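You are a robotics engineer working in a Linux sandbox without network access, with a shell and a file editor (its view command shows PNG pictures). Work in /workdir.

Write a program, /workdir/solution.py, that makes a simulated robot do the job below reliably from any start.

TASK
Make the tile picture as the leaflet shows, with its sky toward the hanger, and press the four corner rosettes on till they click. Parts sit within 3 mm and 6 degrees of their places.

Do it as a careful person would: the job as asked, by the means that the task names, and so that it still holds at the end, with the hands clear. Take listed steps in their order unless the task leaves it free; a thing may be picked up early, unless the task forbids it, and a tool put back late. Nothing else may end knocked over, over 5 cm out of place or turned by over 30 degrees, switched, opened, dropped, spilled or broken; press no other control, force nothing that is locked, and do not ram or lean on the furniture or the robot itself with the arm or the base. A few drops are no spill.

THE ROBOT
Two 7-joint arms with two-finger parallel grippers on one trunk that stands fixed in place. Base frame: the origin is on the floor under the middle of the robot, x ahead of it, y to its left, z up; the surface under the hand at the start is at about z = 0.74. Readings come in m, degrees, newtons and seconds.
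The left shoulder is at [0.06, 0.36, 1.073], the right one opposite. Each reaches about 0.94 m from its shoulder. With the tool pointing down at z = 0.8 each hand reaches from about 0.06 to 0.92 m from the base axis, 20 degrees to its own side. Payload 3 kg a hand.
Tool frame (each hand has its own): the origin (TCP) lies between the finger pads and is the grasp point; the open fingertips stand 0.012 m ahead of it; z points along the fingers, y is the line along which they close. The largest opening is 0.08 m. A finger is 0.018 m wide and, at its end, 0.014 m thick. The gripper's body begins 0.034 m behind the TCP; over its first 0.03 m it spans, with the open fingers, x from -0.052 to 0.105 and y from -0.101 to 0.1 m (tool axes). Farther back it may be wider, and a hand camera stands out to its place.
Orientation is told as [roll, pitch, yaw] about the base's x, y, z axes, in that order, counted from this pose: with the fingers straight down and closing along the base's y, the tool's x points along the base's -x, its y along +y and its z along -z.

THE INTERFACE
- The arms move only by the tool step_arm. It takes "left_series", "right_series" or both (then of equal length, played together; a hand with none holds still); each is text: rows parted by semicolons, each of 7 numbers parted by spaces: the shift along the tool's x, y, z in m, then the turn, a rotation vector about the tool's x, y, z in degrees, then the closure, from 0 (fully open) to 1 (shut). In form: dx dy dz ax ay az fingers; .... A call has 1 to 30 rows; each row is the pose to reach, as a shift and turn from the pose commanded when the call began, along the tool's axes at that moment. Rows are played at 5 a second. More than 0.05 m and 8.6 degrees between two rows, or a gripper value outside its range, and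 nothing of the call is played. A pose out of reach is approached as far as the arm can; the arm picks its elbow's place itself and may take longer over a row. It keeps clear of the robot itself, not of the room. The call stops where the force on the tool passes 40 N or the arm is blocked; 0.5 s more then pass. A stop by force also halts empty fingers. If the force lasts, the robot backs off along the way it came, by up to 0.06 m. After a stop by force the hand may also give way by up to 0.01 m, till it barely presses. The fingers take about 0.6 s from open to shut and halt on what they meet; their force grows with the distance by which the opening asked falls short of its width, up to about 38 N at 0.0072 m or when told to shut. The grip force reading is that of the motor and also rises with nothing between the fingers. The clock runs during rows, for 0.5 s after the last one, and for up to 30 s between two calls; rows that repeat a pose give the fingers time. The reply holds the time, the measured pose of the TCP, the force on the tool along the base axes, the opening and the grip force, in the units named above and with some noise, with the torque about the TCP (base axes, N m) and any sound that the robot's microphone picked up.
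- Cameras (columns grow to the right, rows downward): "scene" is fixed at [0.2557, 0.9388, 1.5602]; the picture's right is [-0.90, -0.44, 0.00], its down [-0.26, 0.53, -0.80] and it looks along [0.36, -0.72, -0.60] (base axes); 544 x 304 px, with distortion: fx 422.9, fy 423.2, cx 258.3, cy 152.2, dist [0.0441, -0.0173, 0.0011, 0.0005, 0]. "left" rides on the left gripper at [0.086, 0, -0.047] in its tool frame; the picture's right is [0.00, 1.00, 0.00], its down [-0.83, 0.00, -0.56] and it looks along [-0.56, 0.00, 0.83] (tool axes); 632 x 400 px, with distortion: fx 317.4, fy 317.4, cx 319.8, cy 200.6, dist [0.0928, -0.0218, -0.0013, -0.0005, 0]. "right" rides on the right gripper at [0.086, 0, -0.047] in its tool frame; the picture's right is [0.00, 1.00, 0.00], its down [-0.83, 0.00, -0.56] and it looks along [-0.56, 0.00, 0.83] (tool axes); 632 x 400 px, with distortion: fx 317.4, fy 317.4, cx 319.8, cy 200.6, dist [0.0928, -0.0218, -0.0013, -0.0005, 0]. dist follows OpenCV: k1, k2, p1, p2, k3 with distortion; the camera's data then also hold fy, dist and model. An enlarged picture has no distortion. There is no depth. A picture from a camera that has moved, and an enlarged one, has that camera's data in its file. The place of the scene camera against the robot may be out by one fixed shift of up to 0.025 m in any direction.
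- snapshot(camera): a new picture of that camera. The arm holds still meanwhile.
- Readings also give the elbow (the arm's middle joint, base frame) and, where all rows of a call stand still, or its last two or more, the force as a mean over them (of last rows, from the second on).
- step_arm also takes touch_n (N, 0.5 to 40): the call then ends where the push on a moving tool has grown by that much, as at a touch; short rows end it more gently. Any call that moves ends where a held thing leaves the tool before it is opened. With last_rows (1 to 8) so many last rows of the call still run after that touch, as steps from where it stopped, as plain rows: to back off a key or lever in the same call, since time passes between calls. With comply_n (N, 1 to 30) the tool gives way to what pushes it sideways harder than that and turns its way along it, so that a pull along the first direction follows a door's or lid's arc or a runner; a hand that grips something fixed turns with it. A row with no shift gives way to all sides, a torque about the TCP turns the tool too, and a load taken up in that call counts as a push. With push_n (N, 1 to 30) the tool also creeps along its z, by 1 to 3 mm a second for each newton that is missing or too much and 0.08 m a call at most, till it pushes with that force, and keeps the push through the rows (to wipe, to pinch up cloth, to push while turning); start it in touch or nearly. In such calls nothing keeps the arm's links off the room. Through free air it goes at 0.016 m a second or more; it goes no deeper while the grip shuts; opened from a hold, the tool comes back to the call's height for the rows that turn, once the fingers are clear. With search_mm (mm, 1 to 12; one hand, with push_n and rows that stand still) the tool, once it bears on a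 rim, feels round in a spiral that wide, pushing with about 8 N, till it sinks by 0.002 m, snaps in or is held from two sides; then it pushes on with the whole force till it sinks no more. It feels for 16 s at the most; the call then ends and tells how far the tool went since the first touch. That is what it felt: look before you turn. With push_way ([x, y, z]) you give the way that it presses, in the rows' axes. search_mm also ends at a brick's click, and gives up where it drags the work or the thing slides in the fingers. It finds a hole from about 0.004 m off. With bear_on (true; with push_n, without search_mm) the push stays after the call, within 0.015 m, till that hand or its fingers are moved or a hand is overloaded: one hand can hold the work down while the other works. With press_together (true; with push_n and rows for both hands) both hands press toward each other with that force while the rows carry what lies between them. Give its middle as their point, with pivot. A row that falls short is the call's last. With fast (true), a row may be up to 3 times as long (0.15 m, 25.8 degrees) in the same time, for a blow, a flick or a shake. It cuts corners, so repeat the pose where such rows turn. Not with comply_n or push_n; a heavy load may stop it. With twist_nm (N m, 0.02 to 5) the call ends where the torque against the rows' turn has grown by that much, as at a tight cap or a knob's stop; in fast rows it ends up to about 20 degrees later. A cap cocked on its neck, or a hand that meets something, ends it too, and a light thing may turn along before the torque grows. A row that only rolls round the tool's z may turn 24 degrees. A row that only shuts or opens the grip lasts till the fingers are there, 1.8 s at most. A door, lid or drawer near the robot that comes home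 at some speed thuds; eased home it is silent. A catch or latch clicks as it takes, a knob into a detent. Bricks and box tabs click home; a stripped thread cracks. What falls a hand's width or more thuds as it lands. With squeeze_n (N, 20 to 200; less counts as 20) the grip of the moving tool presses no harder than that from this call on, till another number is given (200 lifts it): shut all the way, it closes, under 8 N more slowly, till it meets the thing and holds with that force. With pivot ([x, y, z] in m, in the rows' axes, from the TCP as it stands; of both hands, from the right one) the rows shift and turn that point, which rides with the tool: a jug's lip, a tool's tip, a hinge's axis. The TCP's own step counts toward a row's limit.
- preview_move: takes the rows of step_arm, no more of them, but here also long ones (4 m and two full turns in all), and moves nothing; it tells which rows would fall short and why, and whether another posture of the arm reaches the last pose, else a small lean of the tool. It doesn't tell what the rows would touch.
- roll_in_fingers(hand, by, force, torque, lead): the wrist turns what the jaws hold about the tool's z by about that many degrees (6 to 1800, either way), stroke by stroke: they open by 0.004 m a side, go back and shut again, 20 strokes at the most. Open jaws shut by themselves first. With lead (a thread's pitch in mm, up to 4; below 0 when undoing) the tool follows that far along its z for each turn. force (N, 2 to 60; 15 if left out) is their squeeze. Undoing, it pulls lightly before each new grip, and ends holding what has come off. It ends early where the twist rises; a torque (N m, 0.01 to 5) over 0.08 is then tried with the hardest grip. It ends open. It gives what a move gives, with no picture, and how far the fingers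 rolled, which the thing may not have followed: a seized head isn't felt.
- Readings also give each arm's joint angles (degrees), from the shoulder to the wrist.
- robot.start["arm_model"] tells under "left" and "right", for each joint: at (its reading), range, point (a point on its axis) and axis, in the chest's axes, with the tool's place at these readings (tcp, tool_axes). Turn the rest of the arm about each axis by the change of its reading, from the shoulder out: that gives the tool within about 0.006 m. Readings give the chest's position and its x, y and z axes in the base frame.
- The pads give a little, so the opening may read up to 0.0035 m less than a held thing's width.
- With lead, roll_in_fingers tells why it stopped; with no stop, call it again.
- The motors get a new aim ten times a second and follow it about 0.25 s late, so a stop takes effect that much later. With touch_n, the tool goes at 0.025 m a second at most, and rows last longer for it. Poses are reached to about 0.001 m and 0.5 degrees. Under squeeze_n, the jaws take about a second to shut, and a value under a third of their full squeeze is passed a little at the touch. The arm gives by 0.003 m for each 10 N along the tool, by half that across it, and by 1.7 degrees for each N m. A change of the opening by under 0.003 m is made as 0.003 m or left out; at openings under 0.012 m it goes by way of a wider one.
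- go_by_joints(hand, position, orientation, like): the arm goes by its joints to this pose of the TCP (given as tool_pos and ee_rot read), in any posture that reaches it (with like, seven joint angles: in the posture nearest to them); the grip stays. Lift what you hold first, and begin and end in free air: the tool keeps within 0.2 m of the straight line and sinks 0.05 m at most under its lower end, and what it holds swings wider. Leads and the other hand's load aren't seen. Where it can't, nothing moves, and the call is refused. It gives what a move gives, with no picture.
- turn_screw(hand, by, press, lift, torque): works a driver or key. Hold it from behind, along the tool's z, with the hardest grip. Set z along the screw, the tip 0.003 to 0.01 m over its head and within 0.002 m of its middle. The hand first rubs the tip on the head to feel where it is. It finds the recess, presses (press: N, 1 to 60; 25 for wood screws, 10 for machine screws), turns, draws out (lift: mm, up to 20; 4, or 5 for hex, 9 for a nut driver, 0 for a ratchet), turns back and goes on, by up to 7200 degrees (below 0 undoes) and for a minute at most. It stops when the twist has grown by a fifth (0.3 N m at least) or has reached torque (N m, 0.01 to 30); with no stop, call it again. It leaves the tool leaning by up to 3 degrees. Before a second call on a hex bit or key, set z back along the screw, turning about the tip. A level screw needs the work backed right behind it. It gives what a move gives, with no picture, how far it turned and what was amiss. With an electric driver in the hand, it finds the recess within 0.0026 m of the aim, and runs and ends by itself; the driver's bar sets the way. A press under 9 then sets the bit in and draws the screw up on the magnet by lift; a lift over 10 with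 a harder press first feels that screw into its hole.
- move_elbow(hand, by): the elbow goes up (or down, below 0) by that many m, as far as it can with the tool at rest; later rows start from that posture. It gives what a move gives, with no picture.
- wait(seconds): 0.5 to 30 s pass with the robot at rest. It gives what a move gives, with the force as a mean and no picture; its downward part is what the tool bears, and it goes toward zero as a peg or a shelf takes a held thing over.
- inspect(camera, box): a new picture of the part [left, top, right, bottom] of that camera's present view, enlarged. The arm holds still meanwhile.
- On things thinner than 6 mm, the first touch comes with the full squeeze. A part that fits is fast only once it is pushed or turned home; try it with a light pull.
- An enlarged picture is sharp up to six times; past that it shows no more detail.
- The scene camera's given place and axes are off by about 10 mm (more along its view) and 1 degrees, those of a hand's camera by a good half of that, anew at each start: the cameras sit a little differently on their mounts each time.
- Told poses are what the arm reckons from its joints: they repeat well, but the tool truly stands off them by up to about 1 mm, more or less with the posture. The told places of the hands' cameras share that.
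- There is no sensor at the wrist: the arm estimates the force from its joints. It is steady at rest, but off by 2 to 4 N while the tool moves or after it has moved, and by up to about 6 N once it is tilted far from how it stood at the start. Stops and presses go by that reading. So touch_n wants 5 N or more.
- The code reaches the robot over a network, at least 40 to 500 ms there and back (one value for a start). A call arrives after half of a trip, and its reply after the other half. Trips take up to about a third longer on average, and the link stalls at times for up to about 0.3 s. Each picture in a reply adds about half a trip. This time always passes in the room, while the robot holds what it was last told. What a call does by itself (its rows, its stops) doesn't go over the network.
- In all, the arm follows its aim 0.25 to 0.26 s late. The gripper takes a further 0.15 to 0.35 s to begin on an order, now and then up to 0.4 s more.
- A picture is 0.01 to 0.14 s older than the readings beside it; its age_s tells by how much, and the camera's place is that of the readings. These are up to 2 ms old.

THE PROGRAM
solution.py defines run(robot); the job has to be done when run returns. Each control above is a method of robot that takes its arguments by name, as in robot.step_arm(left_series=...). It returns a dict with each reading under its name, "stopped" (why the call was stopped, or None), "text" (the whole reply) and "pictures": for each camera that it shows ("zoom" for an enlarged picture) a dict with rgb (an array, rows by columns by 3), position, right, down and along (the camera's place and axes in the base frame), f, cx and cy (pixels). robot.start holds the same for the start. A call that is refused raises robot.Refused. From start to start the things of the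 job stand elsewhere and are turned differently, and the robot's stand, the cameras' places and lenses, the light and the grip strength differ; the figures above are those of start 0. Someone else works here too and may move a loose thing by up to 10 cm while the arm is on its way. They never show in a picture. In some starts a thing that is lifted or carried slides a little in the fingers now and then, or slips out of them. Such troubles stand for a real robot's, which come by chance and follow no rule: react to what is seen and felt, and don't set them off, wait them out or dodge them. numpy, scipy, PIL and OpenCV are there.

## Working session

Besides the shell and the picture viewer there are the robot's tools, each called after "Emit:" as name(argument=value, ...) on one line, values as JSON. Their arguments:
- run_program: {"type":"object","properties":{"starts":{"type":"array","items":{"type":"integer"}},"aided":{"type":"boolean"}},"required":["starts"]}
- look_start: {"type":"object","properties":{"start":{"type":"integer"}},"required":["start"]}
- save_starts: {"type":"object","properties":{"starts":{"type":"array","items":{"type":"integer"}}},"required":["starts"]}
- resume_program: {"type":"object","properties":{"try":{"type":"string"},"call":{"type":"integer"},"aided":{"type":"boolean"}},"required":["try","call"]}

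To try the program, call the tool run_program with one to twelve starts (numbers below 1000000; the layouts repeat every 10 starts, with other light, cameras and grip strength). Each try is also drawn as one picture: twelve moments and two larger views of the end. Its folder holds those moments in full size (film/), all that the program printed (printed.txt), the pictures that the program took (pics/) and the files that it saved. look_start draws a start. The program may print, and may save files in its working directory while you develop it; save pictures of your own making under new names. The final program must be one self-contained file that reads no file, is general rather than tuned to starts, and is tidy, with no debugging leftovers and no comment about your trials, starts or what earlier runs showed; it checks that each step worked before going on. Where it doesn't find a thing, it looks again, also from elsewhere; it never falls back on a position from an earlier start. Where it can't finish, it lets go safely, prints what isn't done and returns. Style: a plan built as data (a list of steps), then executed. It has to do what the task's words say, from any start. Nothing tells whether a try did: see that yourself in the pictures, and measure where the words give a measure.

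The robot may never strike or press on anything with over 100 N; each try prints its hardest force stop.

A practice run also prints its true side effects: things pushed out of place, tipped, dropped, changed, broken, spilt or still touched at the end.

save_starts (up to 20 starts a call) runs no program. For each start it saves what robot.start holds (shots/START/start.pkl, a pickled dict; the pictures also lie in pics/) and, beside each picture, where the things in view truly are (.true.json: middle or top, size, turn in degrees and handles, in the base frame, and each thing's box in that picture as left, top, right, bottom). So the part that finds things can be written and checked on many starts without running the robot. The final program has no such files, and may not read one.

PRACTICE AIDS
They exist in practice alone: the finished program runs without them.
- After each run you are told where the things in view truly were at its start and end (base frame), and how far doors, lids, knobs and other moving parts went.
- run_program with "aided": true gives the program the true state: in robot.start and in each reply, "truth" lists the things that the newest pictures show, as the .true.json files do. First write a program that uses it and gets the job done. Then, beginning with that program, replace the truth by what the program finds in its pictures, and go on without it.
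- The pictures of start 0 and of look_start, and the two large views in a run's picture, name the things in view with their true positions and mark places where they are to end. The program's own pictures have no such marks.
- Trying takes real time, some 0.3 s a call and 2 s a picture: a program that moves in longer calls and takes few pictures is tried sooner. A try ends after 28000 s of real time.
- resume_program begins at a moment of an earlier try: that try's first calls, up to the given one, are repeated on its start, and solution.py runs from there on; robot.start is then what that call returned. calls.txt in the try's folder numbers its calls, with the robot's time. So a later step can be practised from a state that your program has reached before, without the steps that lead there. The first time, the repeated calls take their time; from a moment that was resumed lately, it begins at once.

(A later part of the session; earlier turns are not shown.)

Emit:
run_program(starts=[40,41,42,43,44,45,46,47,48,49,50,51])

```text
start 40: the program ran to its end; ended at 1106 s after 479 calls; force stops 0; side effects: none; picture: runs/026_start40/film.png
truly, at the start (base frame, m): backing board middle [0.718, -0.069, 0.751], turned 85.0 degrees; sun tile middle [0.865, 0.121, 0.745], turned -25.0 degrees; palm tile middle [0.702, 0.337, 0.745], turned -150.0 degrees; cloud tile middle [0.848, 0.269, 0.745], turned 88.0 degrees; boat tile middle [0.76, 0.082, 0.745], turned 179.0 degrees; trunk tile middle [0.799, 0.398, 0.745], turned 105.0 degrees; hut tile middle [0.699, 0.196, 0.745], turned -26.0 degrees; long frame rail middle [0.695, -0.288, 0.749], turned 93.0 degrees; long frame rail middle [0.602, -0.39, 0.749], turned -47.0 degrees; short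 frame rail middle [0.762, -0.315, 0.749], turned 81.0 degrees; short frame rail middle [0.846, -0.319, 0.749], turned -49.0 degrees; corner rosette middle [0.766, 0.249, 0.756], turned -117.0 degrees; corner rosette middle [0.582, -0.012, 0.756], turned -156.0 degrees; corner rosette middle [0.599, 0.275, 0.756], turned 87.0 degrees; corner rosette middle [0.857, -0.106, 0.756], turned -123.0 degrees
truly, at the end (base frame, m): backing board middle [0.69, -0.059, 0.751], turned 100.0 degrees; sun tile middle [0.685, -0.109, 0.756], turned 100.0 degrees; palm tile middle [0.677, -0.062, 0.756], turned 100.0 degrees; cloud tile middle [0.67, -0.014, 0.756], turned 100.0 degrees; boat tile middle [0.732, -0.102, 0.756], turned 100.0 degrees; trunk tile middle [0.724, -0.054, 0.756], turned 100.0 degrees; hut tile middle [0.718, -0.006, 0.756], turned 100.0 degrees; long frame rail middle [0.645, -0.067, 0.762], turned 100.0 degrees; long frame rail middle [0.758, -0.048, 0.762], turned -80.0 degrees; short frame rail middle [0.715, -0.138, 0.762], turned -170.0 degrees; short frame rail middle [0.687, 0.023, 0.762], turned 11.0 degrees; corner rosette middle [0.629, 0.015, 0.769], turned 100.0 degrees; corner rosette middle [0.657, -0.149, 0.769], turned 9.0 degrees; corner rosette middle [0.745, 0.035, 0.769], turned -171.0 degrees; corner rosette middle [0.773, -0.129, 0.769], turned -171.0 degrees
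Setback: the board is not where it was.
Setback: the sun tile does not sit right.
Setback: the cloud tile left the fingers.
Setback: the boat tile left the fingers.
The picture is made and its rosettes are pressed on.
real 1794 s, cpu 187 s left: []

start 41: the program ran to its end; ended at 913 s after 382 calls; force stops 0; side effects: none; picture: runs/026_start41/film.png
truly, at the start (base frame, m): backing board middle [0.753, -0.077, 0.751], turned -22.0 degrees; sun tile middle [0.869, 0.106, 0.745], turned -141.0 degrees; palm tile middle [0.579, 0.097, 0.745], turned -73.0 degrees; cloud tile middle [0.693, 0.149, 0.745], turned 134.0 degrees; boat tile middle [0.718, 0.253, 0.745], turned 157.0 degrees; trunk tile middle [0.782, 0.076, 0.745], turned -4.0 degrees; hut tile middle [0.558, -0.019, 0.745], turned 156.0 degrees; long frame rail middle [0.585, -0.154, 0.749], turned 102.0 degrees; long frame rail middle [0.644, -0.39, 0.749], turned -70.0 degrees; short frame rail middle [0.9, -0.446, 0.749], turned -168.0 degrees; short frame rail middle [0.744, -0.28, 0.749], turned -3.0 degrees; corner rosette middle [0.597, 0.346, 0.756], turned 90.0 degrees; corner rosette middle [0.728, 0.433, 0.756], turned -22.0 degrees; corner rosette middle [0.903, 0.257, 0.756], turned -33.0 degrees; corner rosette middle [0.582, 0.224, 0.756], turned 172.0 degrees
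truly, at the end (base frame, m): backing board middle [0.717, -0.077, 0.751], turned -65.0 degrees; sun tile middle [0.709, -0.027, 0.756], turned -65.0 degrees; palm tile middle [0.729, -0.071, 0.756], turned -65.0 degrees; cloud tile middle [0.75, -0.115, 0.756], turned -65.0 degrees; boat tile middle [0.665, -0.048, 0.756], turned -65.0 degrees; trunk tile middle [0.686, -0.091, 0.756], turned -65.0 degrees; hut tile middle [0.706, -0.135, 0.756], turned -65.0 degrees; long frame rail middle [0.656, -0.106, 0.762], turned 115.0 degrees; long frame rail middle [0.759, -0.057, 0.762], turned -64.0 degrees; short frame rail middle [0.742, -0.156, 0.762], turned -154.0 degrees; short frame rail middle [0.672, -0.008, 0.762], turned 25.0 degrees; corner rosette middle [0.69, -0.183, 0.769], turned -64.0 degrees; corner rosette middle [0.618, -0.032, 0.769], turned -154.0 degrees; corner rosette middle [0.796, -0.132, 0.769], turned 26.0 degrees; corner rosette middle [0.725, 0.018, 0.769], turned -64.0 degrees
Setback: the palm tile left the fingers.
The picture is made and its rosettes are pressed on.
real 1554 s, cpu 154 s left: []

start 42: the program ran to its end; ended at 1314 s after 490 calls; force stops 0; side effects: none; picture: runs/026_start42/film.png
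truly, at the start (base frame, m): backing board middle [0.812, -0.152, 0.751], turned -90.0 degrees; sun tile middle [0.667, -0.432, 0.745], turned 132.0 degrees; palm tile middle [0.844, 0.161, 0.745], turned -98.0 degrees; cloud tile middle [0.696, 0.237, 0.745], turned 91.0 degrees; boat tile middle [0.626, 0.02, 0.745], turned -162.0 degrees; trunk tile middle [0.683, -0.06, 0.745], turned -168.0 degrees; hut tile middle [0.835, 0.043, 0.745], turned -88.0 degrees; long frame rail middle [0.59, -0.289, 0.749], turned 120.0 degrees; long frame rail middle [0.764, -0.495, 0.749], turned -98.0 degrees; short frame rail middle [0.581, -0.453, 0.749], turned 103.0 degrees; short frame rail middle [0.715, -0.626, 0.749], turned 154.0 degrees; corner rosette middle [0.76, 0.009, 0.756], turned -1.0 degrees; corner rosette middle [0.741, 0.165, 0.756], turned 159.0 degrees; corner rosette middle [0.631, 0.102, 0.756], turned 173.0 degrees; corner rosette middle [0.629, 0.208, 0.756], turned 133.0 degrees
truly, at the end (base frame, m): backing board middle [0.756, -0.202, 0.751], turned -76.0 degrees; sun tile middle [0.758, -0.151, 0.756], turned -76.0 degrees; palm tile middle [0.769, -0.198, 0.756], turned -76.0 degrees; cloud tile middle [0.781, -0.245, 0.756], turned -76.0 degrees; boat tile middle [0.711, -0.163, 0.756], turned -76.0 degrees; trunk tile middle [0.722, -0.209, 0.756], turned -76.0 degrees; hut tile middle [0.734, -0.256, 0.756], turned -76.0 degrees; long frame rail middle [0.69, -0.219, 0.762], turned 104.0 degrees; long frame rail middle [0.802, -0.191, 0.762], turned -76.0 degrees; short frame rail middle [0.727, -0.125, 0.762], turned 14.0 degrees; short frame rail middle [0.765, -0.285, 0.762], turned -166.0 degrees; corner rosette middle [0.823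, -0.272, 0.769], turned -76.0 degrees; corner rosette middle [0.669, -0.138, 0.769], turned 104.0 degrees; corner rosette middle [0.783, -0.11, 0.769], turned -166.0 degrees; corner rosette middle [0.708, -0.3, 0.769], turned -166.0 degrees
Setback: the trunk tile left the fingers.
Setback: the trunk tile left the fingers.
Setback: the long rail left the fingers.
solution.py:2292: UserWarning: Gimbal lock detected. Setting third angle to zero since it is not possible to uniquely determine all angles.
  if post: L('<',n,post(r,*a,**k),'%.1fs'%(_tm.process_time()-t0))
Setback: the long rail is set down, and has to be looked at.
Setback: the long rail is set down, and has to be looked at.
The picture is made and its rosettes are pressed on.
real 2207 s, cpu 287 s left: []

start 43: the program ran to its end; ended at 1283 s after 460 calls; force stops 1, the hardest at 40 N; side effects: none; picture: runs/026_start43/film.png
truly, at the start (base frame, m): backing board middle [0.776, -0.189, 0.751], turned -91.0 degrees; sun tile middle [0.824, 0.135, 0.745], turned 117.0 degrees; palm tile middle [0.872, 0.238, 0.745], turned -126.0 degrees; cloud tile middle [0.67, 0.332, 0.745], turned -158.0 degrees; boat tile middle [0.657, 0.073, 0.745], turned -163.0 degrees; trunk tile middle [0.753, 0.233, 0.745], turned 165.0 degrees; hut tile middle [0.677, -0.022, 0.745], turned -71.0 degrees; long frame rail middle [0.618, -0.469, 0.749], turned -60.0 degrees; long frame rail middle [0.598, -0.179, 0.749], turned -71.0 degrees; short frame rail middle [0.624, -0.297, 0.749], turned 23.0 degrees; short frame rail middle [0.799, -0.411, 0.749], turned -138.0 degrees; corner rosette middle [0.738, 0.099, 0.756], turned 175.0 degrees; corner rosette middle [0.669, 0.195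, 0.756], turned -59.0 degrees; corner rosette middle [0.653, 0.255, 0.756], turned -67.0 degrees; corner rosette middle [0.589, -0.053, 0.756], turned 9.0 degrees
truly, at the end (base frame, m): backing board middle [0.746, -0.183, 0.751], turned -78.0 degrees; palm tile middle [0.759, -0.179, 0.756], turned -78.0 degrees; cloud tile middle [0.769, -0.227, 0.756], turned -78.0 degrees; trunk tile middle [0.711, -0.19, 0.756], turned -78.0 degrees; hut tile middle [0.722, -0.237, 0.756], turned -78.0 degrees; long frame rail middle [0.679, -0.197, 0.762], turned 103.0 degrees; long frame rail middle [0.792, -0.173, 0.762], turned -78.0 degrees; short frame rail middle [0.753, -0.265, 0.762], turned -168.0 degrees; corner rosette middle [0.81, -0.254, 0.769], turned 12.0 degrees; corner rosette middle [0.695, -0.279, 0.769], turned 14.0 degrees
Setback: the trunk tile left the fingers.
Setback: the rosette left the fingers.
Setback: the rosette is set down, and has to be looked at.
The picture is made and its rosettes are pressed on.
real 2059 s, cpu 231 s left: []

start 44: the program ran to its end; ended at 874 s after 397 calls; force stops 0; side effects: none; picture: runs/026_start44/film.png
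truly, at the start (base frame, m): backing board middle [0.728, -0.172, 0.751], turned 92.0 degrees; sun tile middle [0.835, 0.139, 0.745], turned -41.0 degrees; palm tile middle [0.747, 0.037, 0.745], turned -32.0 degrees; cloud tile middle [0.784, 0.271, 0.745], turned 46.0 degrees; boat tile middle [0.613, 0.003, 0.745], turned 48.0 degrees; trunk tile middle [0.61, 0.111, 0.745], turned 2.0 degrees; hut tile middle [0.722, 0.371, 0.745], turned -152.0 degrees; long frame rail middle [0.688, -0.373, 0.749], turned -32.0 degrees; long frame rail middle [0.577, -0.187, 0.749], turned -69.0 degrees; short frame rail middle [0.854, -0.396, 0.749], turned 168.0 degrees; short frame rail middle [0.783, -0.507, 0.749], turned -158.0 degrees; corner rosette middle [0.913, 0.142, 0.756], turned 66.0 degrees; corner rosette middle [0.89, -0.103, 0.756], turned -127.0 degrees; corner rosette middle [0.653, 0.26, 0.756], turned -39.0 degrees; corner rosette middle [0.626, 0.184, 0.756], turned -9.0 degrees
truly, at the end (base frame, m): backing board middle [0.707, -0.176, 0.751], turned 93.0 degrees; sun tile middle [0.696, -0.226, 0.756], turned 93.0 degrees; palm tile middle [0.694, -0.178, 0.756], turned 93.0 degrees; cloud tile middle [0.691, -0.129, 0.756], turned 93.0 degrees; boat tile middle [0.744, -0.223, 0.756], turned 93.0 degrees; trunk tile middle [0.742, -0.175, 0.756], turned 93.0 degrees; hut tile middle [0.739, -0.127, 0.756], turned 93.0 degrees; long frame rail middle [0.66, -0.178, 0.762], turned 92.0 degrees; long frame rail middle [0.776, -0.173, 0.762], turned -88.0 degrees; short frame rail middle [0.713, -0.094, 0.762], turned 3.0 degrees; short frame rail middle [0.722, -0.257, 0.762], turned -178.0 degrees; corner rosette middle [0.773, -0.09, 0.769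], turned -87.0 degrees; corner rosette middle [0.781, -0.256, 0.769], turned 92.0 degrees; corner rosette middle [0.655, -0.095, 0.769], turned -178.0 degrees; corner rosette middle [0.663, -0.261, 0.769], turned -177.0 degrees
Setback: the sun tile is not where it was.
Setback: the rosette does not look the same twice.
The picture is made and its rosettes are pressed on.
real 1595 s, cpu 146 s left: []

start 45: the program ran to its end; ended at 1516 s after 504 calls; force stops 0; side effects: none; picture: runs/026_start45/film.png
truly, at the start (base frame, m): backing board middle [0.698, -0.056, 0.751], turned 172.0 degrees; sun tile middle [0.932, 0.336, 0.745], turned -4.0 degrees; palm tile middle [0.711, 0.385, 0.745], turned -92.0 degrees; cloud tile middle [0.764, 0.208, 0.745], turned 96.0 degrees; boat tile middle [0.794, 0.352, 0.745], turned 126.0 degrees; trunk tile middle [0.651, 0.474, 0.745], turned 63.0 degrees; hut tile middle [0.854, 0.453, 0.745], turned -65.0 degrees; long frame rail middle [0.615, -0.354, 0.749], turned 79.0 degrees; long frame rail middle [0.544, 0.042, 0.749], turned -83.0 degrees; short frame rail middle [0.833, -0.343, 0.749], turned 75.0 degrees; short frame rail middle [0.546, -0.253, 0.749], turned -94.0 degrees; corner rosette middle [0.623, 0.097, 0.756], turned 35.0 degrees; corner rosette middle [0.788, 0.099, 0.756], turned 8.0 degrees; corner rosette middle [0.592, 0.323, 0.756], turned 20.0 degrees; corner rosette middle [0.851, 0.045, 0.756], turned 114.0 degrees
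truly, at the end (base frame, m): backing board middle [0.67, -0.113, 0.751], turned 172.0 degrees; sun tile middle [0.716, -0.133, 0.756], turned 172.0 degrees; palm tile middle [0.669, -0.127, 0.756], turned 172.0 degrees; cloud tile middle [0.621, -0.12, 0.756], turned 172.0 degrees; boat tile middle [0.723, -0.085, 0.756], turned 172.0 degrees; trunk tile middle [0.676, -0.079, 0.756], turned 172.0 degrees; hut tile middle [0.628, -0.072, 0.756], turned 172.0 degrees; long frame rail middle [0.68, -0.045, 0.762], turned -8.0 degrees; long frame rail middle [0.663, -0.159, 0.762], turned 171.0 degrees; short frame rail middle [0.59, -0.09, 0.762], turned 82.0 degrees; short frame rail middle [0.752, -0.114, 0.762], turned -98.0 degrees; corner rosette middle [0.745, -0.172, 0.769], turned -98.0 degrees; corner rosette middle [0.762, -0.056, 0.769], turned 82.0 degrees; corner rosette middle [0.581, -0.148, 0.769], turned -98.0 degrees; corner rosette middle [0.598, -0.032, 0.769], turned -9.0 degrees
Setback: the sun tile left the fingers.
Setback: the long rail left the fingers.
Setback: the long rail is set down, and has to be looked at.
solution.py:2292: UserWarning: Gimbal lock detected. Setting third angle to zero since it is not possible to uniquely determine all angles.
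  if post: L('<',n,post(r,*a,**k),'%.1fs'%(_tm.process_time()-t0))
Setback: the long rail is set down, and has to be looked at.
Setback: the long rail is set down, and has to be looked at.
The picture is made and its rosettes are pressed on.
real 2393 s, cpu 334 s left: []

start 46: the program ran to its end; ended at 898 s after 361 calls; force stops 0; side effects: none; picture: runs/026_start46/film.png
truly, at the start (base frame, m): backing board middle [0.807, -0.113, 0.751], turned -137.0 degrees; sun tile middle [0.685, 0.337, 0.745], turned 28.0 degrees; palm tile middle [0.767, 0.294, 0.745], turned -69.0 degrees; cloud tile middle [0.852, 0.065, 0.745], turned 165.0 degrees; boat tile middle [0.767, 0.389, 0.745], turned 46.0 degrees; trunk tile middle [0.623, 0.05, 0.745], turned -137.0 degrees; hut tile middle [0.575, 0.151, 0.745], turned 40.0 degrees; long frame rail middle [0.618, -0.148, 0.749], turned 61.0 degrees; long frame rail middle [0.767, -0.447, 0.749], turned 120.0 degrees; short frame rail middle [0.792, -0.304, 0.749], turned -178.0 degrees; short frame rail middle [0.589, -0.296, 0.749], turned -158.0 degrees; corner rosette middle [0.657, 0.165, 0.756], turned 160.0 degrees; corner rosette middle [0.794, 0.219, 0.756], turned 88.0 degrees; corner rosette middle [0.896, 0.385, 0.756], turned -146.0 degrees; corner rosette middle [0.804, 0.161, 0.756], turned -12.0 degrees
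truly, at the end (base frame, m): backing board middle [0.693, -0.149, 0.751], turned -139.0 degrees; sun tile middle [0.738, -0.127, 0.756], turned -139.0 degrees; palm tile middle [0.702, -0.158, 0.756], turned -139.0 degrees; cloud tile middle [0.666, -0.19, 0.756], turned -139.0 degrees; boat tile middle [0.706, -0.09, 0.756], turned -139.0 degrees; trunk tile middle [0.67, -0.122, 0.756], turned -139.0 degrees; hut tile middle [0.634, -0.154, 0.756], turned -139.0 degrees; long frame rail middle [0.648, -0.098, 0.762], turned 42.0 degrees; long frame rail middle [0.723, -0.183, 0.762], turned -139.0 degrees; short frame rail middle [0.624, -0.195, 0.762], turned 131.0 degrees; short frame rail middle [0.747, -0.087, 0.762], turned -49.0 degrees; corner rosette middle [0.787, -0.13, 0.769], turned 131.0 degrees; corner rosette middle [0.709, -0.042, 0.769], turned -138.0 degrees; corner rosette middle [0.584, -0.151, 0.769], turned 42.0 degrees; corner rosette middle [0.661, -0.24, 0.769], turned 132.0 degrees
The picture is made and its rosettes are pressed on.
real 1510 s, cpu 123 s left: []

start 47: the program ran to its end; ended at 977 s after 416 calls; force stops 0; side effects: none; picture: runs/026_start47/film.png
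truly, at the start (base frame, m): backing board middle [0.798, -0.111, 0.751], turned 41.0 degrees; sun tile middle [0.614, -0.04, 0.745], turned -9.0 degrees; palm tile middle [0.651, 0.271, 0.745], turned 21.0 degrees; cloud tile middle [0.571, 0.272, 0.745], turned 165.0 degrees; boat tile middle [0.654, 0.105, 0.745], turned -81.0 degrees; trunk tile middle [0.724, 0.444, 0.745], turned -119.0 degrees; hut tile middle [0.803, 0.29, 0.745], turned -24.0 degrees; long frame rail middle [0.611, -0.211, 0.749], turned 75.0 degrees; long frame rail middle [0.634, -0.372, 0.749], turned 47.0 degrees; short frame rail middle [0.834, -0.282, 0.749], turned 168.0 degrees; short frame rail middle [0.863, -0.422, 0.749], turned -154.0 degrees; corner rosette middle [0.681, 0.352, 0.756], turned -64.0 degrees; corner rosette middle [0.782, 0.099, 0.756], turned 32.0 degrees; corner rosette middle [0.8, 0.205, 0.756], turned 151.0 degrees; corner rosette middle [0.903, 0.21, 0.756], turned -136.0 degrees
truly, at the end (base frame, m): backing board middle [0.689, -0.153, 0.751], turned 37.0 degrees; sun tile middle [0.642, -0.172, 0.756], turned 37.0 degrees; palm tile middle [0.68, -0.143, 0.756], turned 37.0 degrees; cloud tile middle [0.719, -0.114, 0.756], turned 37.0 degrees; boat tile middle [0.671, -0.211, 0.756], turned 37.0 degrees; trunk tile middle [0.709, -0.182, 0.756], turned 37.0 degrees; hut tile middle [0.748, -0.153, 0.756], turned 37.0 degrees; long frame rail middle [0.731, -0.209, 0.762], turned -143.0 degrees; long frame rail middle [0.661, -0.116, 0.762], turned 37.0 degrees; short frame rail middle [0.63, -0.212, 0.762], turned 127.0 degrees; short frame rail middle [0.761, -0.113, 0.762], turned -53.0 degrees; corner rosette middle [0.594, -0.165,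 0.769], turned -145.0 degrees; corner rosette middle [0.727, -0.065, 0.769], turned 37.0 degrees; corner rosette middle [0.665, -0.259, 0.769], turned -143.0 degrees; corner rosette middle [0.798, -0.159, 0.769], turned -143.0 degrees
Setback: the long rail is not where it was.
The picture is made and its rosettes are pressed on.
real 1645 s, cpu 171 s left: []

start 48: the program ran to its end; ended at 764 s after 314 calls; force stops 0; side effects: none; picture: runs/026_start48/film.png
truly, at the start (base frame, m): backing board middle [0.705, 0.056, 0.751], turned 55.0 degrees; sun tile middle [0.546, 0.239, 0.745], turned -94.0 degrees; palm tile middle [0.893, 0.337, 0.745], turned -117.0 degrees; cloud tile middle [0.735, 0.239, 0.745], turned 14.0 degrees; boat tile middle [0.667, 0.397, 0.745], turned -106.0 degrees; trunk tile middle [0.619, 0.495, 0.745], turned -136.0 degrees; hut tile middle [0.616, 0.313, 0.745], turned -91.0 degrees; long frame rail middle [0.612, -0.297, 0.749], turned 92.0 degrees; long frame rail middle [0.792, -0.22, 0.749], turned 153.0 degrees; short frame rail middle [0.782, -0.329, 0.749], turned 69.0 degrees; short frame rail middle [0.756, -0.115, 0.749], turned 28.0 degrees; corner rosette middle [0.928, 0.425, 0.756], turned -118.0 degrees; corner rosette middle [0.747, 0.321, 0.756], turned -173.0 degrees; corner rosette middle [0.864, 0.013, 0.756], turned -4.0 degrees; corner rosette middle [0.832, 0.441, 0.756], turned 23.0 degrees
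truly, at the end (base frame, m): backing board middle [0.627, 0.098, 0.751], turned 56.0 degrees; sun tile middle [0.589, 0.065, 0.756], turned 56.0 degrees; palm tile middle [0.615, 0.105, 0.756], turned 56.0 degrees; cloud tile middle [0.642, 0.145, 0.756], turned 56.0 degrees; boat tile middle [0.629, 0.038, 0.756], turned 56.0 degrees; trunk tile middle [0.655, 0.078, 0.756], turned 56.0 degrees; hut tile middle [0.682, 0.118, 0.756], turned 56.0 degrees; long frame rail middle [0.588, 0.124, 0.762], turned 56.0 degrees; long frame rail middle [0.684, 0.06, 0.762], turned -124.0 degrees; short frame rail middle [0.591, 0.024, 0.762], turned 146.0 degrees; short frame rail middle [0.682, 0.16, 0.762], turned -34.0 degrees; corner rosette middle [0.731, 0.128, 0.769], turned 146.0 degrees; corner rosette middle [0.541, 0.056, 0.769], turned 56.0 degrees; corner rosette middle [0.639, -0.01, 0.769], turned 57.0 degrees; corner rosette middle [0.634, 0.194, 0.769], turned 146.0 degrees
Setback: the board is not where it was.
The picture is made and its rosettes are pressed on.
real 1391 s, cpu 119 s left: []

start 49: the program ran to its end; ended at 1155 s after 453 calls; force stops 0; side effects: none; picture: runs/026_start49/film.png
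truly, at the start (base frame, m): backing board middle [0.746, -0.04, 0.751], turned -90.0 degrees; sun tile middle [0.714, 0.11, 0.745], turned -2.0 degrees; palm tile middle [0.759, 0.494, 0.745], turned 136.0 degrees; cloud tile middle [0.597, -0.106, 0.745], turned -58.0 degrees; boat tile middle [0.716, 0.215, 0.745], turned -1.0 degrees; trunk tile middle [0.579, 0.335, 0.745], turned 123.0 degrees; hut tile middle [0.592, 0.048, 0.745], turned 61.0 degrees; long frame rail middle [0.603, -0.25, 0.749], turned -120.0 degrees; long frame rail middle [0.741, -0.248, 0.749], turned 152.0 degrees; short frame rail middle [0.744, -0.169, 0.749], turned 173.0 degrees; short frame rail middle [0.602, -0.381, 0.749], turned -154.0 degrees; corner rosette middle [0.823, 0.161, 0.756], turned -94.0 degrees; corner rosette middle [0.861, 0.281, 0.756], turned 83.0 degrees; corner rosette middle [0.578, 0.205, 0.756], turned 13.0 degrees; corner rosette middle [0.651, 0.323, 0.756], turned 104.0 degrees
truly, at the end (base frame, m): backing board middle [0.696, -0.057, 0.751], turned -58.0 degrees; sun tile middle [0.681, -0.008, 0.756], turned -58.0 degrees; palm tile middle [0.706, -0.049, 0.756], turned -58.0 degrees; cloud tile middle [0.732, -0.09, 0.756], turned -58.0 degrees; boat tile middle [0.64, -0.033, 0.756], turned -58.0 degrees; trunk tile middle [0.666, -0.074, 0.756], turned -58.0 degrees; hut tile middle [0.691, -0.115, 0.756], turned -58.0 degrees; long frame rail middle [0.735, -0.032, 0.762], turned -58.0 degrees; long frame rail middle [0.637, -0.093, 0.762], turned 121.0 degrees; short frame rail middle [0.643, 0.007, 0.762], turned 32.0 degrees; short frame rail middle [0.729, -0.132, 0.762], turned -148.0 degrees; corner rosette middle [0.592,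 -0.023, 0.769], turned 122.0 degrees; corner rosette middle [0.68, -0.164, 0.769], turned 122.0 degrees; corner rosette middle [0.78, -0.102, 0.769], turned -148.0 degrees; corner rosette middle [0.693, 0.039, 0.769], turned -147.0 degrees
Setback: the board is not where it was.
Setback: the rosette left the fingers.
Setback: the rosette left the fingers.
Setback: the rosette is set down, and has to be looked at.
The picture is made and its rosettes are pressed on.
real 2039 s, cpu 277 s left: []

start 50: the program ran to its end; ended at 902 s after 375 calls; force stops 0; side effects: none; picture: runs/026_start50/film.png
truly, at the start (base frame, m): backing board middle [0.718, -0.069, 0.751], turned 85.0 degrees; sun tile middle [0.865, 0.121, 0.745], turned -25.0 degrees; palm tile middle [0.702, 0.337, 0.745], turned -150.0 degrees; cloud tile middle [0.848, 0.269, 0.745], turned 88.0 degrees; boat tile middle [0.76, 0.082, 0.745], turned 179.0 degrees; trunk tile middle [0.799, 0.398, 0.745], turned 105.0 degrees; hut tile middle [0.699, 0.196, 0.745], turned -26.0 degrees; long frame rail middle [0.695, -0.288, 0.749], turned 93.0 degrees; long frame rail middle [0.602, -0.39, 0.749], turned -47.0 degrees; short frame rail middle [0.762, -0.315, 0.749], turned 81.0 degrees; short frame rail middle [0.846, -0.319, 0.749], turned -49.0 degrees; corner rosette middle [0.766, 0.249, 0.756], turned -117.0 degrees; corner rosette middle [0.582, -0.012, 0.756], turned -156.0 degrees; corner rosette middle [0.599, 0.275, 0.756], turned 87.0 degrees; corner rosette middle [0.857, -0.106, 0.756], turned -123.0 degrees
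truly, at the end (base frame, m): backing board middle [0.685, -0.072, 0.751], turned 100.0 degrees; sun tile middle [0.68, -0.123, 0.756], turned 100.0 degrees; palm tile middle [0.672, -0.075, 0.756], turned 100.0 degrees; cloud tile middle [0.664, -0.028, 0.756], turned 100.0 degrees; boat tile middle [0.728, -0.114, 0.756], turned 100.0 degrees; trunk tile middle [0.72, -0.067, 0.756], turned 100.0 degrees; hut tile middle [0.711, -0.02, 0.756], turned 100.0 degrees; long frame rail middle [0.64, -0.08, 0.762], turned 100.0 degrees; long frame rail middle [0.753, -0.061, 0.762], turned -80.0 degrees; short frame rail middle [0.71, -0.151, 0.762], turned -170.0 degrees; short frame rail middle [0.683, 0.01, 0.762], turned 10.0 degrees; corner rosette middle [0.624, 0.002, 0.769], turned 100.0 degrees; corner rosette middle [0.652, -0.162, 0.769], turned 10.0 degrees; corner rosette middle [0.74, 0.021, 0.769], turned -171.0 degrees; corner rosette middle [0.768, -0.143, 0.769], turned 10.0 degrees
Setback: the palm tile is not where it was.
Setback: the rosette left the fingers.
The picture is made and its rosettes are pressed on.
real 1591 s, cpu 171 s left: []

start 51: the program ran to its end; ended at 943 s after 388 calls; force stops 0; side effects: none; picture: runs/026_start51/film.png
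truly, at the start (base frame, m): backing board middle [0.753, -0.077, 0.751], turned -22.0 degrees; sun tile middle [0.869, 0.105, 0.745], turned -141.0 degrees; palm tile middle [0.579, 0.097, 0.745], turned -73.0 degrees; cloud tile middle [0.693, 0.149, 0.745], turned 134.0 degrees; boat tile middle [0.718, 0.253, 0.745], turned 157.0 degrees; trunk tile middle [0.782, 0.075, 0.745], turned -4.0 degrees; hut tile middle [0.558, -0.019, 0.745], turned 156.0 degrees; long frame rail middle [0.585, -0.154, 0.749], turned 102.0 degrees; long frame rail middle [0.644, -0.39, 0.749], turned -70.0 degrees; short frame rail middle [0.9, -0.446, 0.749], turned -168.0 degrees; short frame rail middle [0.744, -0.281, 0.749], turned -3.0 degrees; corner rosette middle [0.597, 0.346, 0.756], turned 90.0 degrees; corner rosette middle [0.728, 0.433, 0.756], turned -22.0 degrees; corner rosette middle [0.903, 0.257, 0.756], turned -33.0 degrees; corner rosette middle [0.582, 0.224, 0.756], turned 172.0 degrees
truly, at the end (base frame, m): backing board middle [0.716, -0.065, 0.751], turned -67.0 degrees; sun tile middle [0.708, -0.014, 0.756], turned -67.0 degrees; palm tile middle [0.727, -0.059, 0.756], turned -67.0 degrees; cloud tile middle [0.746, -0.104, 0.756], turned -67.0 degrees; boat tile middle [0.664, -0.033, 0.756], turned -67.0 degrees; trunk tile middle [0.683, -0.078, 0.756], turned -67.0 degrees; hut tile middle [0.702, -0.122, 0.756], turned -67.0 degrees; long frame rail middle [0.652, -0.091, 0.762], turned 114.0 degrees; long frame rail middle [0.759, -0.047, 0.762], turned -67.0 degrees; short frame rail middle [0.738, -0.144, 0.762], turned -157.0 degrees; short frame rail middle [0.673, 0.006, 0.762], turned 23.0 degrees; corner rosette middle [0.684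, -0.169, 0.769], turned -156.0 degrees; corner rosette middle [0.619, -0.016, 0.769], turned -156.0 degrees; corner rosette middle [0.792, -0.123, 0.769], turned -157.0 degrees; corner rosette middle [0.727, 0.03, 0.769], turned -68.0 degrees
Setback: the board is not where it was.
Setback: the board is not where it was.
The picture is made and its rosettes are pressed on.
real 1672 s, cpu 177 s left: []
```

```bash
cd /workdir/dev; cat src/40_hands.py src/50_world.py
```

```text
# ---------------------------------------------------------------- the hands

DOWN = frame(pitch=180)
FULL_OPENING, FINGERTIP, FINGER_THICKNESS, FINGER_WIDTH = 80.0, 12.0, 14.0, 18.0
RELEASE_ROOM, MOST_LEAN = 5.0, 48.5
PAD_GIVE = 0.7                           # the opening reads this much under a held width
WRIST_BACK, WRIST_ASIDE = 207.0, 88.0    # from the TCP to the middle of the wrist
FULL_REACH, PICK_REACH, WORK_REACH = 717.0, 714.0, 700.0   # from the shoulder to the wrist
WRIST_MIDDLE, WRIST_RANGE = 45.0, 150.0
HAND_BODY = np.vstack([
    grid(span(-22, 22, 11), span(-101, 101, 11), [-34]), grid((-22, 0, 22), (-101, 101), (-44, -54)),
    grid((-27, 27), span(-98, 98, 14), [-42]), grid((-32, 32), span(-95, 95, 11), (-50, -60)),
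    grid((-41, -31), (-14, 0, 14), [-34]), grid([-52], (-14, 0, 14), span(-72, -34, 6)),
    grid((40, 56, 72), (-14, 0, 14), [-48]), grid([88], (-14, 0, 14), [-34]),
    grid([105], (-14, 0, 14), (-48, -56, -64))])


def tool_pose(x, y, z, yaw, lean=0.0):
    """A positive lean lifts the camera and points the fingers toward its side."""
    return frame(x, y, z, 0, lean, yaw) @ DOWN


@cache
def finger_points(narrow, wide):
    """The underside of the fingers, over all openings from narrow to wide."""
    across = span(narrow / 2 + 1.5, wide / 2 + FINGER_THICKNESS, 3)
    one = np.vstack([grid(span(-6.5, 6.5, 3.3), across, [FINGERTIP]),
                     grid((-9, 9), across, (FINGERTIP - 2.5, 2, -8)),
                     grid((-11, 0, 11), [wide / 2 + 24], [-22])])
    return np.vstack([one, one * (1, -1, 1)])


@cache
def hand_points(narrow, wide):
    return np.vstack([finger_points(narrow, wide), HAND_BODY])


def finger_shape(gap):
    shape = Shape("fingers", 0)
    for side in (-1, 1):
        shape.solid(np.vstack([grid((-11, 11), side * (gap / 2 + np.array([-1.5, 15.5])), [13]),
                               grid((-14, 14), side * (gap / 2 + np.array([-1.5, 36])), [-45])]))
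    return shape


def raised(pose, by):
    return frame(z=by) @ pose


def backed(tool, by):
    """The tool raised within the plane of its pads."""
    up = np.eye(3)[2] - tool[2, 1] * tool[:3, 1]
    return frame(*(by * up / up[2])) @ tool


class Hand:
    """One arm with its gripper and camera."""

    def __init__(self, robot, side):
        self.robot, self.side, self.sign = robot, side, 1 if side == "left" else -1
        chest = 1000 * np.array(robot.start["chest position"])
        self.shoulder = chest + 1000 * np.array(robot.start["arm_model"][side]["point"][0])
        self.rest = tool_pose(self.shoulder[0] + 560, self.shoulder[1] + self.sign * 170, 1030, 0)
        self.clicks = 0         # how many it has heard
        self.read(robot.start)
        self.aim = self.pose    # the pose that the arm was last told
        self.closure = max(0.0, 1 - self.gap / FULL_OPENING)
        self.told_mount = inv(self.pose) @ camera_pose(robot.start["pictures"][side])
        self.mount_error = np.eye(4)
        self.held = self.hold = self.width = None   # the thing, its pose in the tool, the grip's width

    def read(self, reply):
        self.reply = reply
        self.clicks += self.heard("snap") or self.heard("click")
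        position, turn = reply[f"{self.side}_tool_pos"], reply[f"{self.side}_ee_rot"]
        self.pose = frame(*(1000 * np.array(position)), *turn) @ DOWN
        self.gap = 1000 * reply[f"{self.side}_finger_gap"]
        self.joints = np.array(reply[f"{self.side}_joint angles"])

    def bearing(self, pose):
        x, y = pose[:2, 3] - self.shoulder[:2]
        return np.degrees(np.arctan2(y, x))

    def wrist_turn(self, pose):
        """How far the last joint is from the middle of its range."""
        return wrap(heading(pose @ DOWN) - self.bearing(pose) + self.sign * WRIST_MIDDLE)

    def reach(self, pose):
        to_flange = apply(pose, (0, 0, -WRIST_BACK)) - self.shoulder
        along = to_flange @ pose[:3, 2]
        return np.hypot(along, norm(to_flange - along * pose[:3, 2]) - WRIST_ASIDE)

    def can_reach(self, pose, limit):
        lost_to_lean = 1.5 * max(0.0, np.degrees(np.arcsin(-pose[2, 0])) - 10)
        return (330 < self.reach(pose) <= limit
                and lost_to_lean - WRIST_RANGE <= self.sign * self.wrist_turn(pose) <= WRIST_RANGE)

    def path(self, start, end, step=36.0):
        """Poses from start to end that ease in and out, stay in reach and don't overturn the wrist."""
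        ends = []
        for pose in (start, end):
            roll, pitch, _ = Rotation.from_matrix((pose @ DOWN)[:3, :3]).as_euler("xyz", degrees=True)
            yaw = self.wrist_turn(pose) + self.bearing(pose) - self.sign * WRIST_MIDDLE
            ends.append(np.r_[pose[:3, 3], roll, pitch, yaw])
        change = ends[1] - ends[0]
        count = int(np.ceil(max(norm(change[:3]) / step, norm(change[3:]) / 7.5, 1)))
        pace = np.minimum(np.minimum(np.arange(1, count + 3), np.arange(count + 2, 0, -1)), 2.0)
        poses = []
        for share in np.cumsum(pace) / pace.sum():
            pose = frame(*(ends[0] + share * change)) @ DOWN
            while self.reach(pose) > FULL_REACH:
                inward = self.shoulder[:2] - pose[:2, 3]
                pose[:2, 3] += inward / norm(inward)
            poses.append(pose)
        return poses

    def play(self, poses, **options):
        """Go through the poses. Returns why the arm stopped early, or None."""
        for first in range(0, len(poses), 20):
            part = poses[first:first + 20]
            twists = [to_twist(inv(self.aim) @ pose) for pose in part]
            rows = [np.r_[t[:3] / 1000, np.degrees(t[3:]), self.closure] for t in twists]
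            series = ";".join(" ".join(f"{value:.5f}" for value in row) for row in rows)
            self.read(self.robot.step_arm(**{f"{self.side}_series": series}, **options))
            stopped = self.reply["stopped"] or ("out of reach" if self.heard("out of reach") else None)
            miss = to_twist(inv(part[-1]) @ self.pose)
            if stopped or (abs(miss) > spread(2.5, 2.5, 2.5, 1.5, 1.5, 1.5)).any():
                self.aim = self.pose
            else:
                self.aim = part[-1] @ from_twist(miss * (0 if options else 0.3))
            self.check_grip()
            if stopped:
                return stopped
        return None

    def move(self, pose, step=36.0, **options):
        return self.play(self.path(self.aim, pose, step), **options)

    def unwind(self):
        """Go to rest by the joints, into the posture that the arm began in."""
        turn = Rotation.from_matrix((self.rest @ DOWN)[:3, :3]).as_euler("xyz", degrees=True)
        self.read(self.robot.go_by_joints(
            hand=self.side, position=(self.rest[:3, 3] / 1000).tolist(), orientation=turn.tolist(),
            like=list(self.robot.start[f"{self.side}_joint angles"])))
        self.aim = self.pose
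        self.check_grip()

    def check_grip(self):
        if self.held:
            self.held.pose = self.pose @ self.hold
            if self.gap < self.width - 3:
                name = self.held.shape.name
                self.release(self.width + RELEASE_ROOM)
                raise Trouble(f"the {name} left the fingers")

    def set_opening(self, opening):
        self.closure = float(np.clip(1 - opening / FULL_OPENING, 0, 1))
        self.play([self.aim] * 3)

    def release(self, opening):
        self.held = None
        self.set_opening(opening)

    def feel_down(self):
        """Bear down lightly, and feel round for the way in."""
        self.play([self.aim] * 2, push_n=9, search_mm=3, push_way=(-self.aim[2, :3]).tolist())

    def push_down(self, force, rows):
        """Push straight down, giving way to the sides."""
        self.play([self.aim] * rows, push_n=force, comply_n=2 + force / 30,
                  push_way=(-self.aim[2, :3]).tolist())

    def heard(self, sound):
        return sound in self.reply["text"].lower()

    def look(self):
        picture = self.robot.snapshot(camera=self.side)["pictures"][self.side]
        told = camera_pose(picture)
        self.pose = told @ inv(self.told_mount)
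        riders = [Thing(finger_shape(self.gap), self.pose)]
        if self.held:
            self.held.pose = self.pose @ self.hold
            riders.append(Thing(self.held.shape, self.held.pose))
        return View(picture, told @ self.mount_error, riders)

    def looking_at(self, point, yaw, lean, away):
        """The tool pose that puts the point in the picture, a little over its middle."""
        pose = tool_pose(0, 0, 0, yaw, lean)
        pose[:3, 3] = point - apply(pose @ self.told_mount, (0, -0.1 * away, away))
        return pose


# ---------------------------------------------------------------- what lies where

NOMINAL_TABLE = 740.0
LYING = spread(5, 5, 0.7, 0.3, 0.3, 8)      # doubt about a thing that lies flat on the table
UNCALIBRATED = spread(8, 8, 5, 1, 1, 8)
FREE = spread(5, 5, 3, 6, 6, 8)


def footprints(things):
    """Each solid as its middle, its radius, the sides of its ground plan and its top."""
    found = []
    for thing in things:
        for solid in thing.shape.solids:
            corners = apply(thing.pose, solid)
            middle = corners[:, :2].mean(axis=0)
            found.append((middle, norm(corners[:, :2] - middle, axis=1).max(),
                          ConvexHull(corners[:, :2]).equations, corners[:, 2].max()))
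    return found


def outside(points, sides):
    """How far the points lie outside a convex ground plan; below 0 inside."""
    return (points[..., :2] @ sides[:, :2].T + sides[:, 2]).max(axis=-1)


def lift_needed(points, obstacles, table, margin):
    """How far the points must rise to be over the table and over all that is within margin."""
    lift = table - points[:, 2].min()
    low, high = points[:, :2].min(axis=0) - margin, points[:, :2].max(axis=0) + margin
    for middle, radius, sides, top in obstacles:
        if (middle + radius > low).all() and (middle - radius < high).all():
            over = outside(points, sides) < margin
            if over.any():
                lift = max(lift, top - points[over, 2].min())
    return lift


def best_first(rated, least):
    """The parts that are rated over least, in order and without doubles."""
    kept = []
    for rating, part in sorted(rated, key=lambda pair: -pair[0]):
        if rating > least and not any(close_to(part.pose, other.pose, 4, 12) for _, other in kept):
            kept.append((rating, part))
    return kept


def calibrate(hand, views, things, table):
    """Adjust the camera's mount, the things and the table's height to the views of one hand."""
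    slack = spread(0.4, 0.4, 0.4, 0.08, 0.08, 0.08)
    told = [view.pose @ inv(hand.mount_error) for view in views]
    doubt = np.r_[spread(6, 6, 6, 0.8, 0.8, 0.8), 1.5, np.tile(slack, len(views)),
                  np.tile(spread(10, 10, 1, 1, 1, 10)[[0, 1, 5]], len(things))]
    state = np.zeros(len(doubt))
    state[:7] = np.r_[to_twist(hand.mount_error), table - NOMINAL_TABLE]
    seen = []
    for i, view in enumerate(views):
        for j, thing in enumerate(things):
            if view.inside(view.project(thing.points())).mean() > 0.8:
                twin = Thing(thing.shape, thing.pose)
                others = [other for other in things if other is not thing]
                search_edges([twin], [view], others, spread(13, 13, 0, 0, 0, 2.5))
                if fit_edges([twin], [view], others, UNCALIBRATED)[0] > 0.6:
                    matrix, _ = Edges(view, [twin], others, 3).equations(1.0)
                    local = adjoint(twin.pose)
                    seen.append((i, j, inv(view.pose) @ twin.pose, local.T @ matrix @ local / 4))
    if len({i for i, *_ in seen}) < 3:
        raise Trouble(f"the {hand.side} camera saw too little to be calibrated")
    for _ in range(8):
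        cameras = [pose @ from_twist(state[:6] + state[7 + 6 * i:13 + 6 * i])
                   for i, pose in enumerate(told)]
        moves = state[7 + 6 * len(views):].reshape(-1, 3)
        poses = [frame(*(t.pose[:2, 3] + m[:2]), NOMINAL_TABLE + state[6],
                       yaw=heading(t.pose) + np.degrees(m[2])) for t, m in zip(things, moves)]
        matrix, vector = np.diag(doubt ** -2.0), -state / doubt ** 2
        for i, j, in_camera, sureness in seen:
            miss = to_twist(inv(poses[j]) @ cameras[i] @ in_camera)
            slope = np.zeros((6, len(state)))
            slope[:, :6] = slope[:, 7 + 6 * i:13 + 6 * i] = -adjoint(inv(in_camera))
            first = 7 + 6 * len(views) + 3 * j
            slope[:3, [first, first + 1, 6]], slope[5, first + 2] = poses[j][:3, :3].T, 1
            weighted = slope.T @ sureness / (1 + miss @ sureness @ miss / 20)
            matrix, vector = matrix + weighted @ slope, vector + weighted @ miss
        state += np.linalg.solve(matrix, vector)
    hand.mount_error = from_twist(state[:6])
    for view, pose in zip(views, told):
        view.pose = pose @ hand.mount_error
    for thing, pose in zip(things, poses):
        thing.pose = pose
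    return NOMINAL_TABLE + state[6]


class World:
    """The table, the board, the parts that are seated on it and the loose ones."""

    def __init__(self):
        self.table, self.table_sides, self.leaflet = NOMINAL_TABLE, None, []
        self.board, self.seated, self.loose = None, {}, []
        self.lost = []      # parts whose pose only hints at where to look
        self.failed = []    # the poses of part and tool at each grasp that failed
        self.stood = set()  # the shapes of which a part has been stood on end

    @property
    def assembly(self):
        return [self.board, *self.seated.values()] if self.board else []

    @property
    def things(self):
        return self.assembly + self.loose

    def obstacles(self, *but):
        return footprints([t for t in self.things + self.lost + self.leaflet if t not in but])

    def lift(self, points, obstacles, margin):
        return lift_needed(points, obstacles, self.table, margin)

    def on_table(self, thing):
        return tilt(thing.pose) < 2 and abs(thing.pose[2, 3] - self.table) < 3.5

    @property
    def strays(self):
        return [part for part in self.loose if not self.on_table(part)]

    def seat(self, name, part):
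        self.loose.remove(part)
        self.seated[name] = part

    def mislay(self, thing):
        if thing in self.loose:
            self.loose.remove(thing)
            self.lost.append(thing)
            if thing.nearest_rest().pitch:
                self.stood.add(thing.shape)

    def within_bounds(self, point):
        """Whether the point is over the table, and not one of the leaflet's drawings."""
        return (outside(point, self.table_sides) < 20
                and all(outside(point, sides) > -5 for _, _, sides, _ in footprints(self.leaflet)))

    def flat(self, pose):
        return frame(*pose[:2, 3], self.table, yaw=heading(pose))

    def confirm(self, group, views, play=4.0):
        """Fit a group that lies flat on the table; if the views don't bear it out, it keeps its pose."""
        lead, start, results = group[0], group[0].pose, []
        loose = lead.shape is not BOARD
        for height in (0, 1.5, -1.5):
            shift_group(group, raised(self.flat(start), height))
            support, colour = settle(group, views, self.things, play, LYING, loose)
            results.append((support, colour, lead.pose))
            if support > 0.72:
                break
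        support, colour, pose = max(results, key=lambda result: result[0])
        shift_group(group, pose)
        if support > 0.5 and (colour > 0.5 or not loose) and holes_amiss(lead, views, self.things) < 0.5:
            return True
        shift_group(group, start)
        return False

    def map_table(self, views):
        """Find the table's outline, and the foot of the leaflet that leans back behind the parts."""
        xs, ys = span(380, 1100, 4), span(-850, 850, 4)
        cells = grid(xs, ys, [self.table])
        bare, paper = np.zeros(len(cells), bool), np.zeros(len(cells), bool)
        for view in views:
            pixels = view.project(cells)
            shows = view.inside(pixels)
            u, v = pixels[shows].astype(int).T
            free = ~np.any([view.outline(t, 6) for t in view.riders + self.things], axis=0)[v, u]
            bare[shows] |= free & (view.likeness[0, v, u] > 0.6)
            paper[shows] |= free & (view.likeness[COLOUR_INDEX["white"], v, u] > 0.4)

        def largest(mask):
            mask = mask.reshape(len(xs), len(ys)).astype(np.uint8)
            mask = cv2.morphologyEx(mask, cv2.MORPH_OPEN, np.ones((2, 2), np.uint8))
            mask = cv2.morphologyEx(mask, cv2.MORPH_CLOSE, np.ones((5, 5), np.uint8))
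            _, labels, stats, _ = cv2.connectedComponentsWithStats(mask)
            areas = np.r_[0, stats[1:, cv2.CC_STAT_AREA]]
            return cells[labels.ravel() == areas.argmax(), :2] if areas.max() > 150 else None

        top = largest(bare)
        if top is None:
            raise Trouble("the table was not seen")
        self.table_sides = ConvexHull(top).equations
        sheet = largest(paper & ~bare & (outside(cells, self.table_sides) < 0))
        if sheet is not None:
            hull = ConvexHull(sheet)
            lengths = norm(np.subtract(*sheet[hull.simplices.T]), axis=1)
            *normal, offset = hull.equations[np.argmax(lengths * -hull.equations[:, 0] ** 3)]
            pose = frame(*(-offset * np.array(normal)), self.table,
                         yaw=np.degrees(np.arctan2(-normal[1], -normal[0])))
            along = apply(inv(pose), np.c_[sheet, np.zeros(len(sheet))])[:, 1]
            shape = Shape("leaflet", 0)
            for back in range(0, 150, 15):
                shape.solid(grid((back, 260), (along.min() - 15, along.max() + 15), (0, 2 * back + 25)))
            self.leaflet = [Thing(shape, pose)]

    def is_credible(self, thing, view):
        """Whether a find shows whole in the view, lies beside the board and, if a rail, upright."""
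        points = thing.points()
        return (view.inside(view.project(points)).mean() > 0.9
                and (thing.shape is BOARD or lift_needed(points, footprints(self.assembly), -np.inf, -8) < 0)
                and (thing.shape is not LONG_RAIL or fills_its_length(thing, view))
                and holes_amiss(thing, [view], self.things) < 0.5)

    def detect(self, group, views, count, doubt):
        """The best poses for up to count more things like the group's first."""
        lead, start, found = group[0], group[0].pose, []
        others = [t for t in self.things if t not in group]
        taken = [t for t in others if t is not self.board or not self.seated]
        shift_group(group, frame(z=self.table))
        rest, skin = lead.pose, group_skin(group)
        for view in views:
            likeness = colour_maps(skin, view, taken + view.riders)
            for score, pose in colour_candidates(lead.shape, skin, view, likeness, rest, count + 3):
                if score > 0.52 and self.within_bounds(pose[:3, 3]):
                    shift_group(group, pose)
                    support, colour = settle(group, [view], others, 5, doubt, lead.shape is not ROSETTE)
                    if support > 0.55 and colour > 0.55 and self.is_credible(lead, view):
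                        found.append((support + 2 * colour, lead.pose))
        shift_group(group, start)
        best = []
        for score, pose in sorted(found, key=lambda pair: -pair[0]):
            if all(distance(pose, other) > 20 for _, other in best):
                best.append((score, pose))
        return best[:count]

    def find_board(self, views, doubt):
        group = self.assembly or [Thing(BOARD, np.eye(4))]
        for _, pose in self.detect(group, views, 1, doubt):
            shift_group(group, pose)
            self.board = group[0]
            return True
        return False

    def find_missing(self, views, missing, doubt):
        """Look for loose parts of these shapes in the views; returns those still missing."""
        missing = list(missing)
        for kinds in (TILES.values(), [LONG_RAIL], [SHORT_RAIL], [ROSETTE]):
            if SHORT_RAIL in kinds and LONG_RAIL in missing:
                continue    # a piece of a long rail would pass for a short one
            found = [(score, Thing(shape, pose)) for shape in kinds if shape in missing
                     for score, pose in self.detect([Thing(shape, np.eye(4))], views,
                                                    missing.count(shape), doubt)]
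            for _, thing in sorted(found, key=lambda pair: -pair[0]):
                if all(distance(thing.pose, other.pose) > 20 for other in self.loose):
                    self.loose.append(thing)
                    missing.remove(thing.shape)
        return missing

    def fallen_maps(self, shape, views):
        """Colour maps for a search anywhere, with the known parts of like colours blank."""
        alike = [t for t in self.things[1:] if not is_tile(t.shape) and not is_tile(shape)]
        return {view: colour_maps(shape.skin, view, alike + view.riders) for view in views}

    def guess_fallen(self, shape, views):
        """Where the colours suggest a part that lies any way up, also on others; the best first."""
        maps, guesses = self.fallen_maps(shape, views), []
        for rest, view in itertools.product(shape.rests, views):
            if rest.spin >= shape.symmetry or rest.pitch and shape not in self.stood:
                continue
            rest = raised(shape.resting(rest_turn(rest)), self.table)
            skin = group_skin([Thing(shape, rest)])
            for _, pose in colour_candidates(shape, skin, view, maps[view], rest, 2):
                part = Thing(shape, pose)
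                showing = {other: maps[other] for other in views if other.shows(part)}
                ray = view.pose[:3, 3] - part.middle
                starts = [frame(*(height * ray / ray[2])) @ pose for height in range(0, 36, 5)]
                if showing and self.within_bounds(part.middle):
                    guesses.append((tumble(part, skin, showing, starts) - self.unlikeliness(part, 6), part))
        return best_first(guesses, 0.4)

    def fit_fallen(self, guesses, views):
        """The poses that the guesses lead to when they are fitted to the edges; the best first."""
        lead, results = guesses[0][1], []
        if is_rail(lead.shape):
            maps = self.fallen_maps(lead.shape, [view for view in views if view.shows(lead)])
            twins = [lead.turned(frame(roll=roll, yaw=yaw))
                     for roll, yaw in grid(range(0, 360, 30), (0, 180))]
            guesses = guesses + [(tumble(twin, group_skin([twin]), maps, [twin.pose])
                                  - self.unlikeliness(twin, 6), twin) for twin in twins if maps]
        for _, guess in best_first(guesses, 0.4)[:10]:
            showing = [view for view in views if view.shows(guess)]
            for part, doubt, bonus in ((self.laid(guess), LYING, 0.06), (guess, FREE, 0.0)):
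                if part and len(showing) > 1:
                    search_edges([part], showing, self.things, spread(3, 3, 3, 0, 0, 0))
                    support, colour = settle([part], showing, self.things, 2, doubt, part.shape is ROSETTE)
                    if support > 0.5 and colour > 0.45:
                        doubts = self.unlikeliness(part, 2) + 0.3 * holes_amiss(part, showing, self.things)
                        results.append((support + colour + bonus - doubts, part))
        return best_first(results, 1.0)

    def sunk(self, part, margin):
        """How far the part would be inside what bears it; below 0 where it would float."""
        points = apply(part.pose, np.vstack([part.shape.corners, part.shape.skin[:, :3]]))
        solids = [solid for solid in footprints(self.things) if margin > 0 or solid[1] > 2 * PEG_RADIUS]
        return self.lift(points, solids, margin)

    def laid(self, part):
        """A twin that lies level, in the rest that the part is near to; None if it is near to none."""
        twin = part.levelled(part.nearest_rest())
        if not close_to(twin.pose, part.pose, np.inf, 26):
            return None
        twin.pose = raised(twin.pose, self.sunk(twin, -2))
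        return twin

    def unlikeliness(self, part, slack):
        """What speaks against a pose: it floats, cuts into things, has toppled, or has failed before."""
        misfit = max(self.sunk(part, -slack) - (RIM - FLOOR), -self.sunk(part, slack + 3))
        steep = is_rail(part.shape) and 0.75 < abs(part.pose[2, 0]) < 0.995
        return (0.03 * max(0.0, misfit - slack) + 0.03 * (tilt(part.pose) > 40) + 0.3 * steep
                + 0.1 * sum(close_to(part.pose, pose, 5, 15) for pose, _ in self.failed))
```

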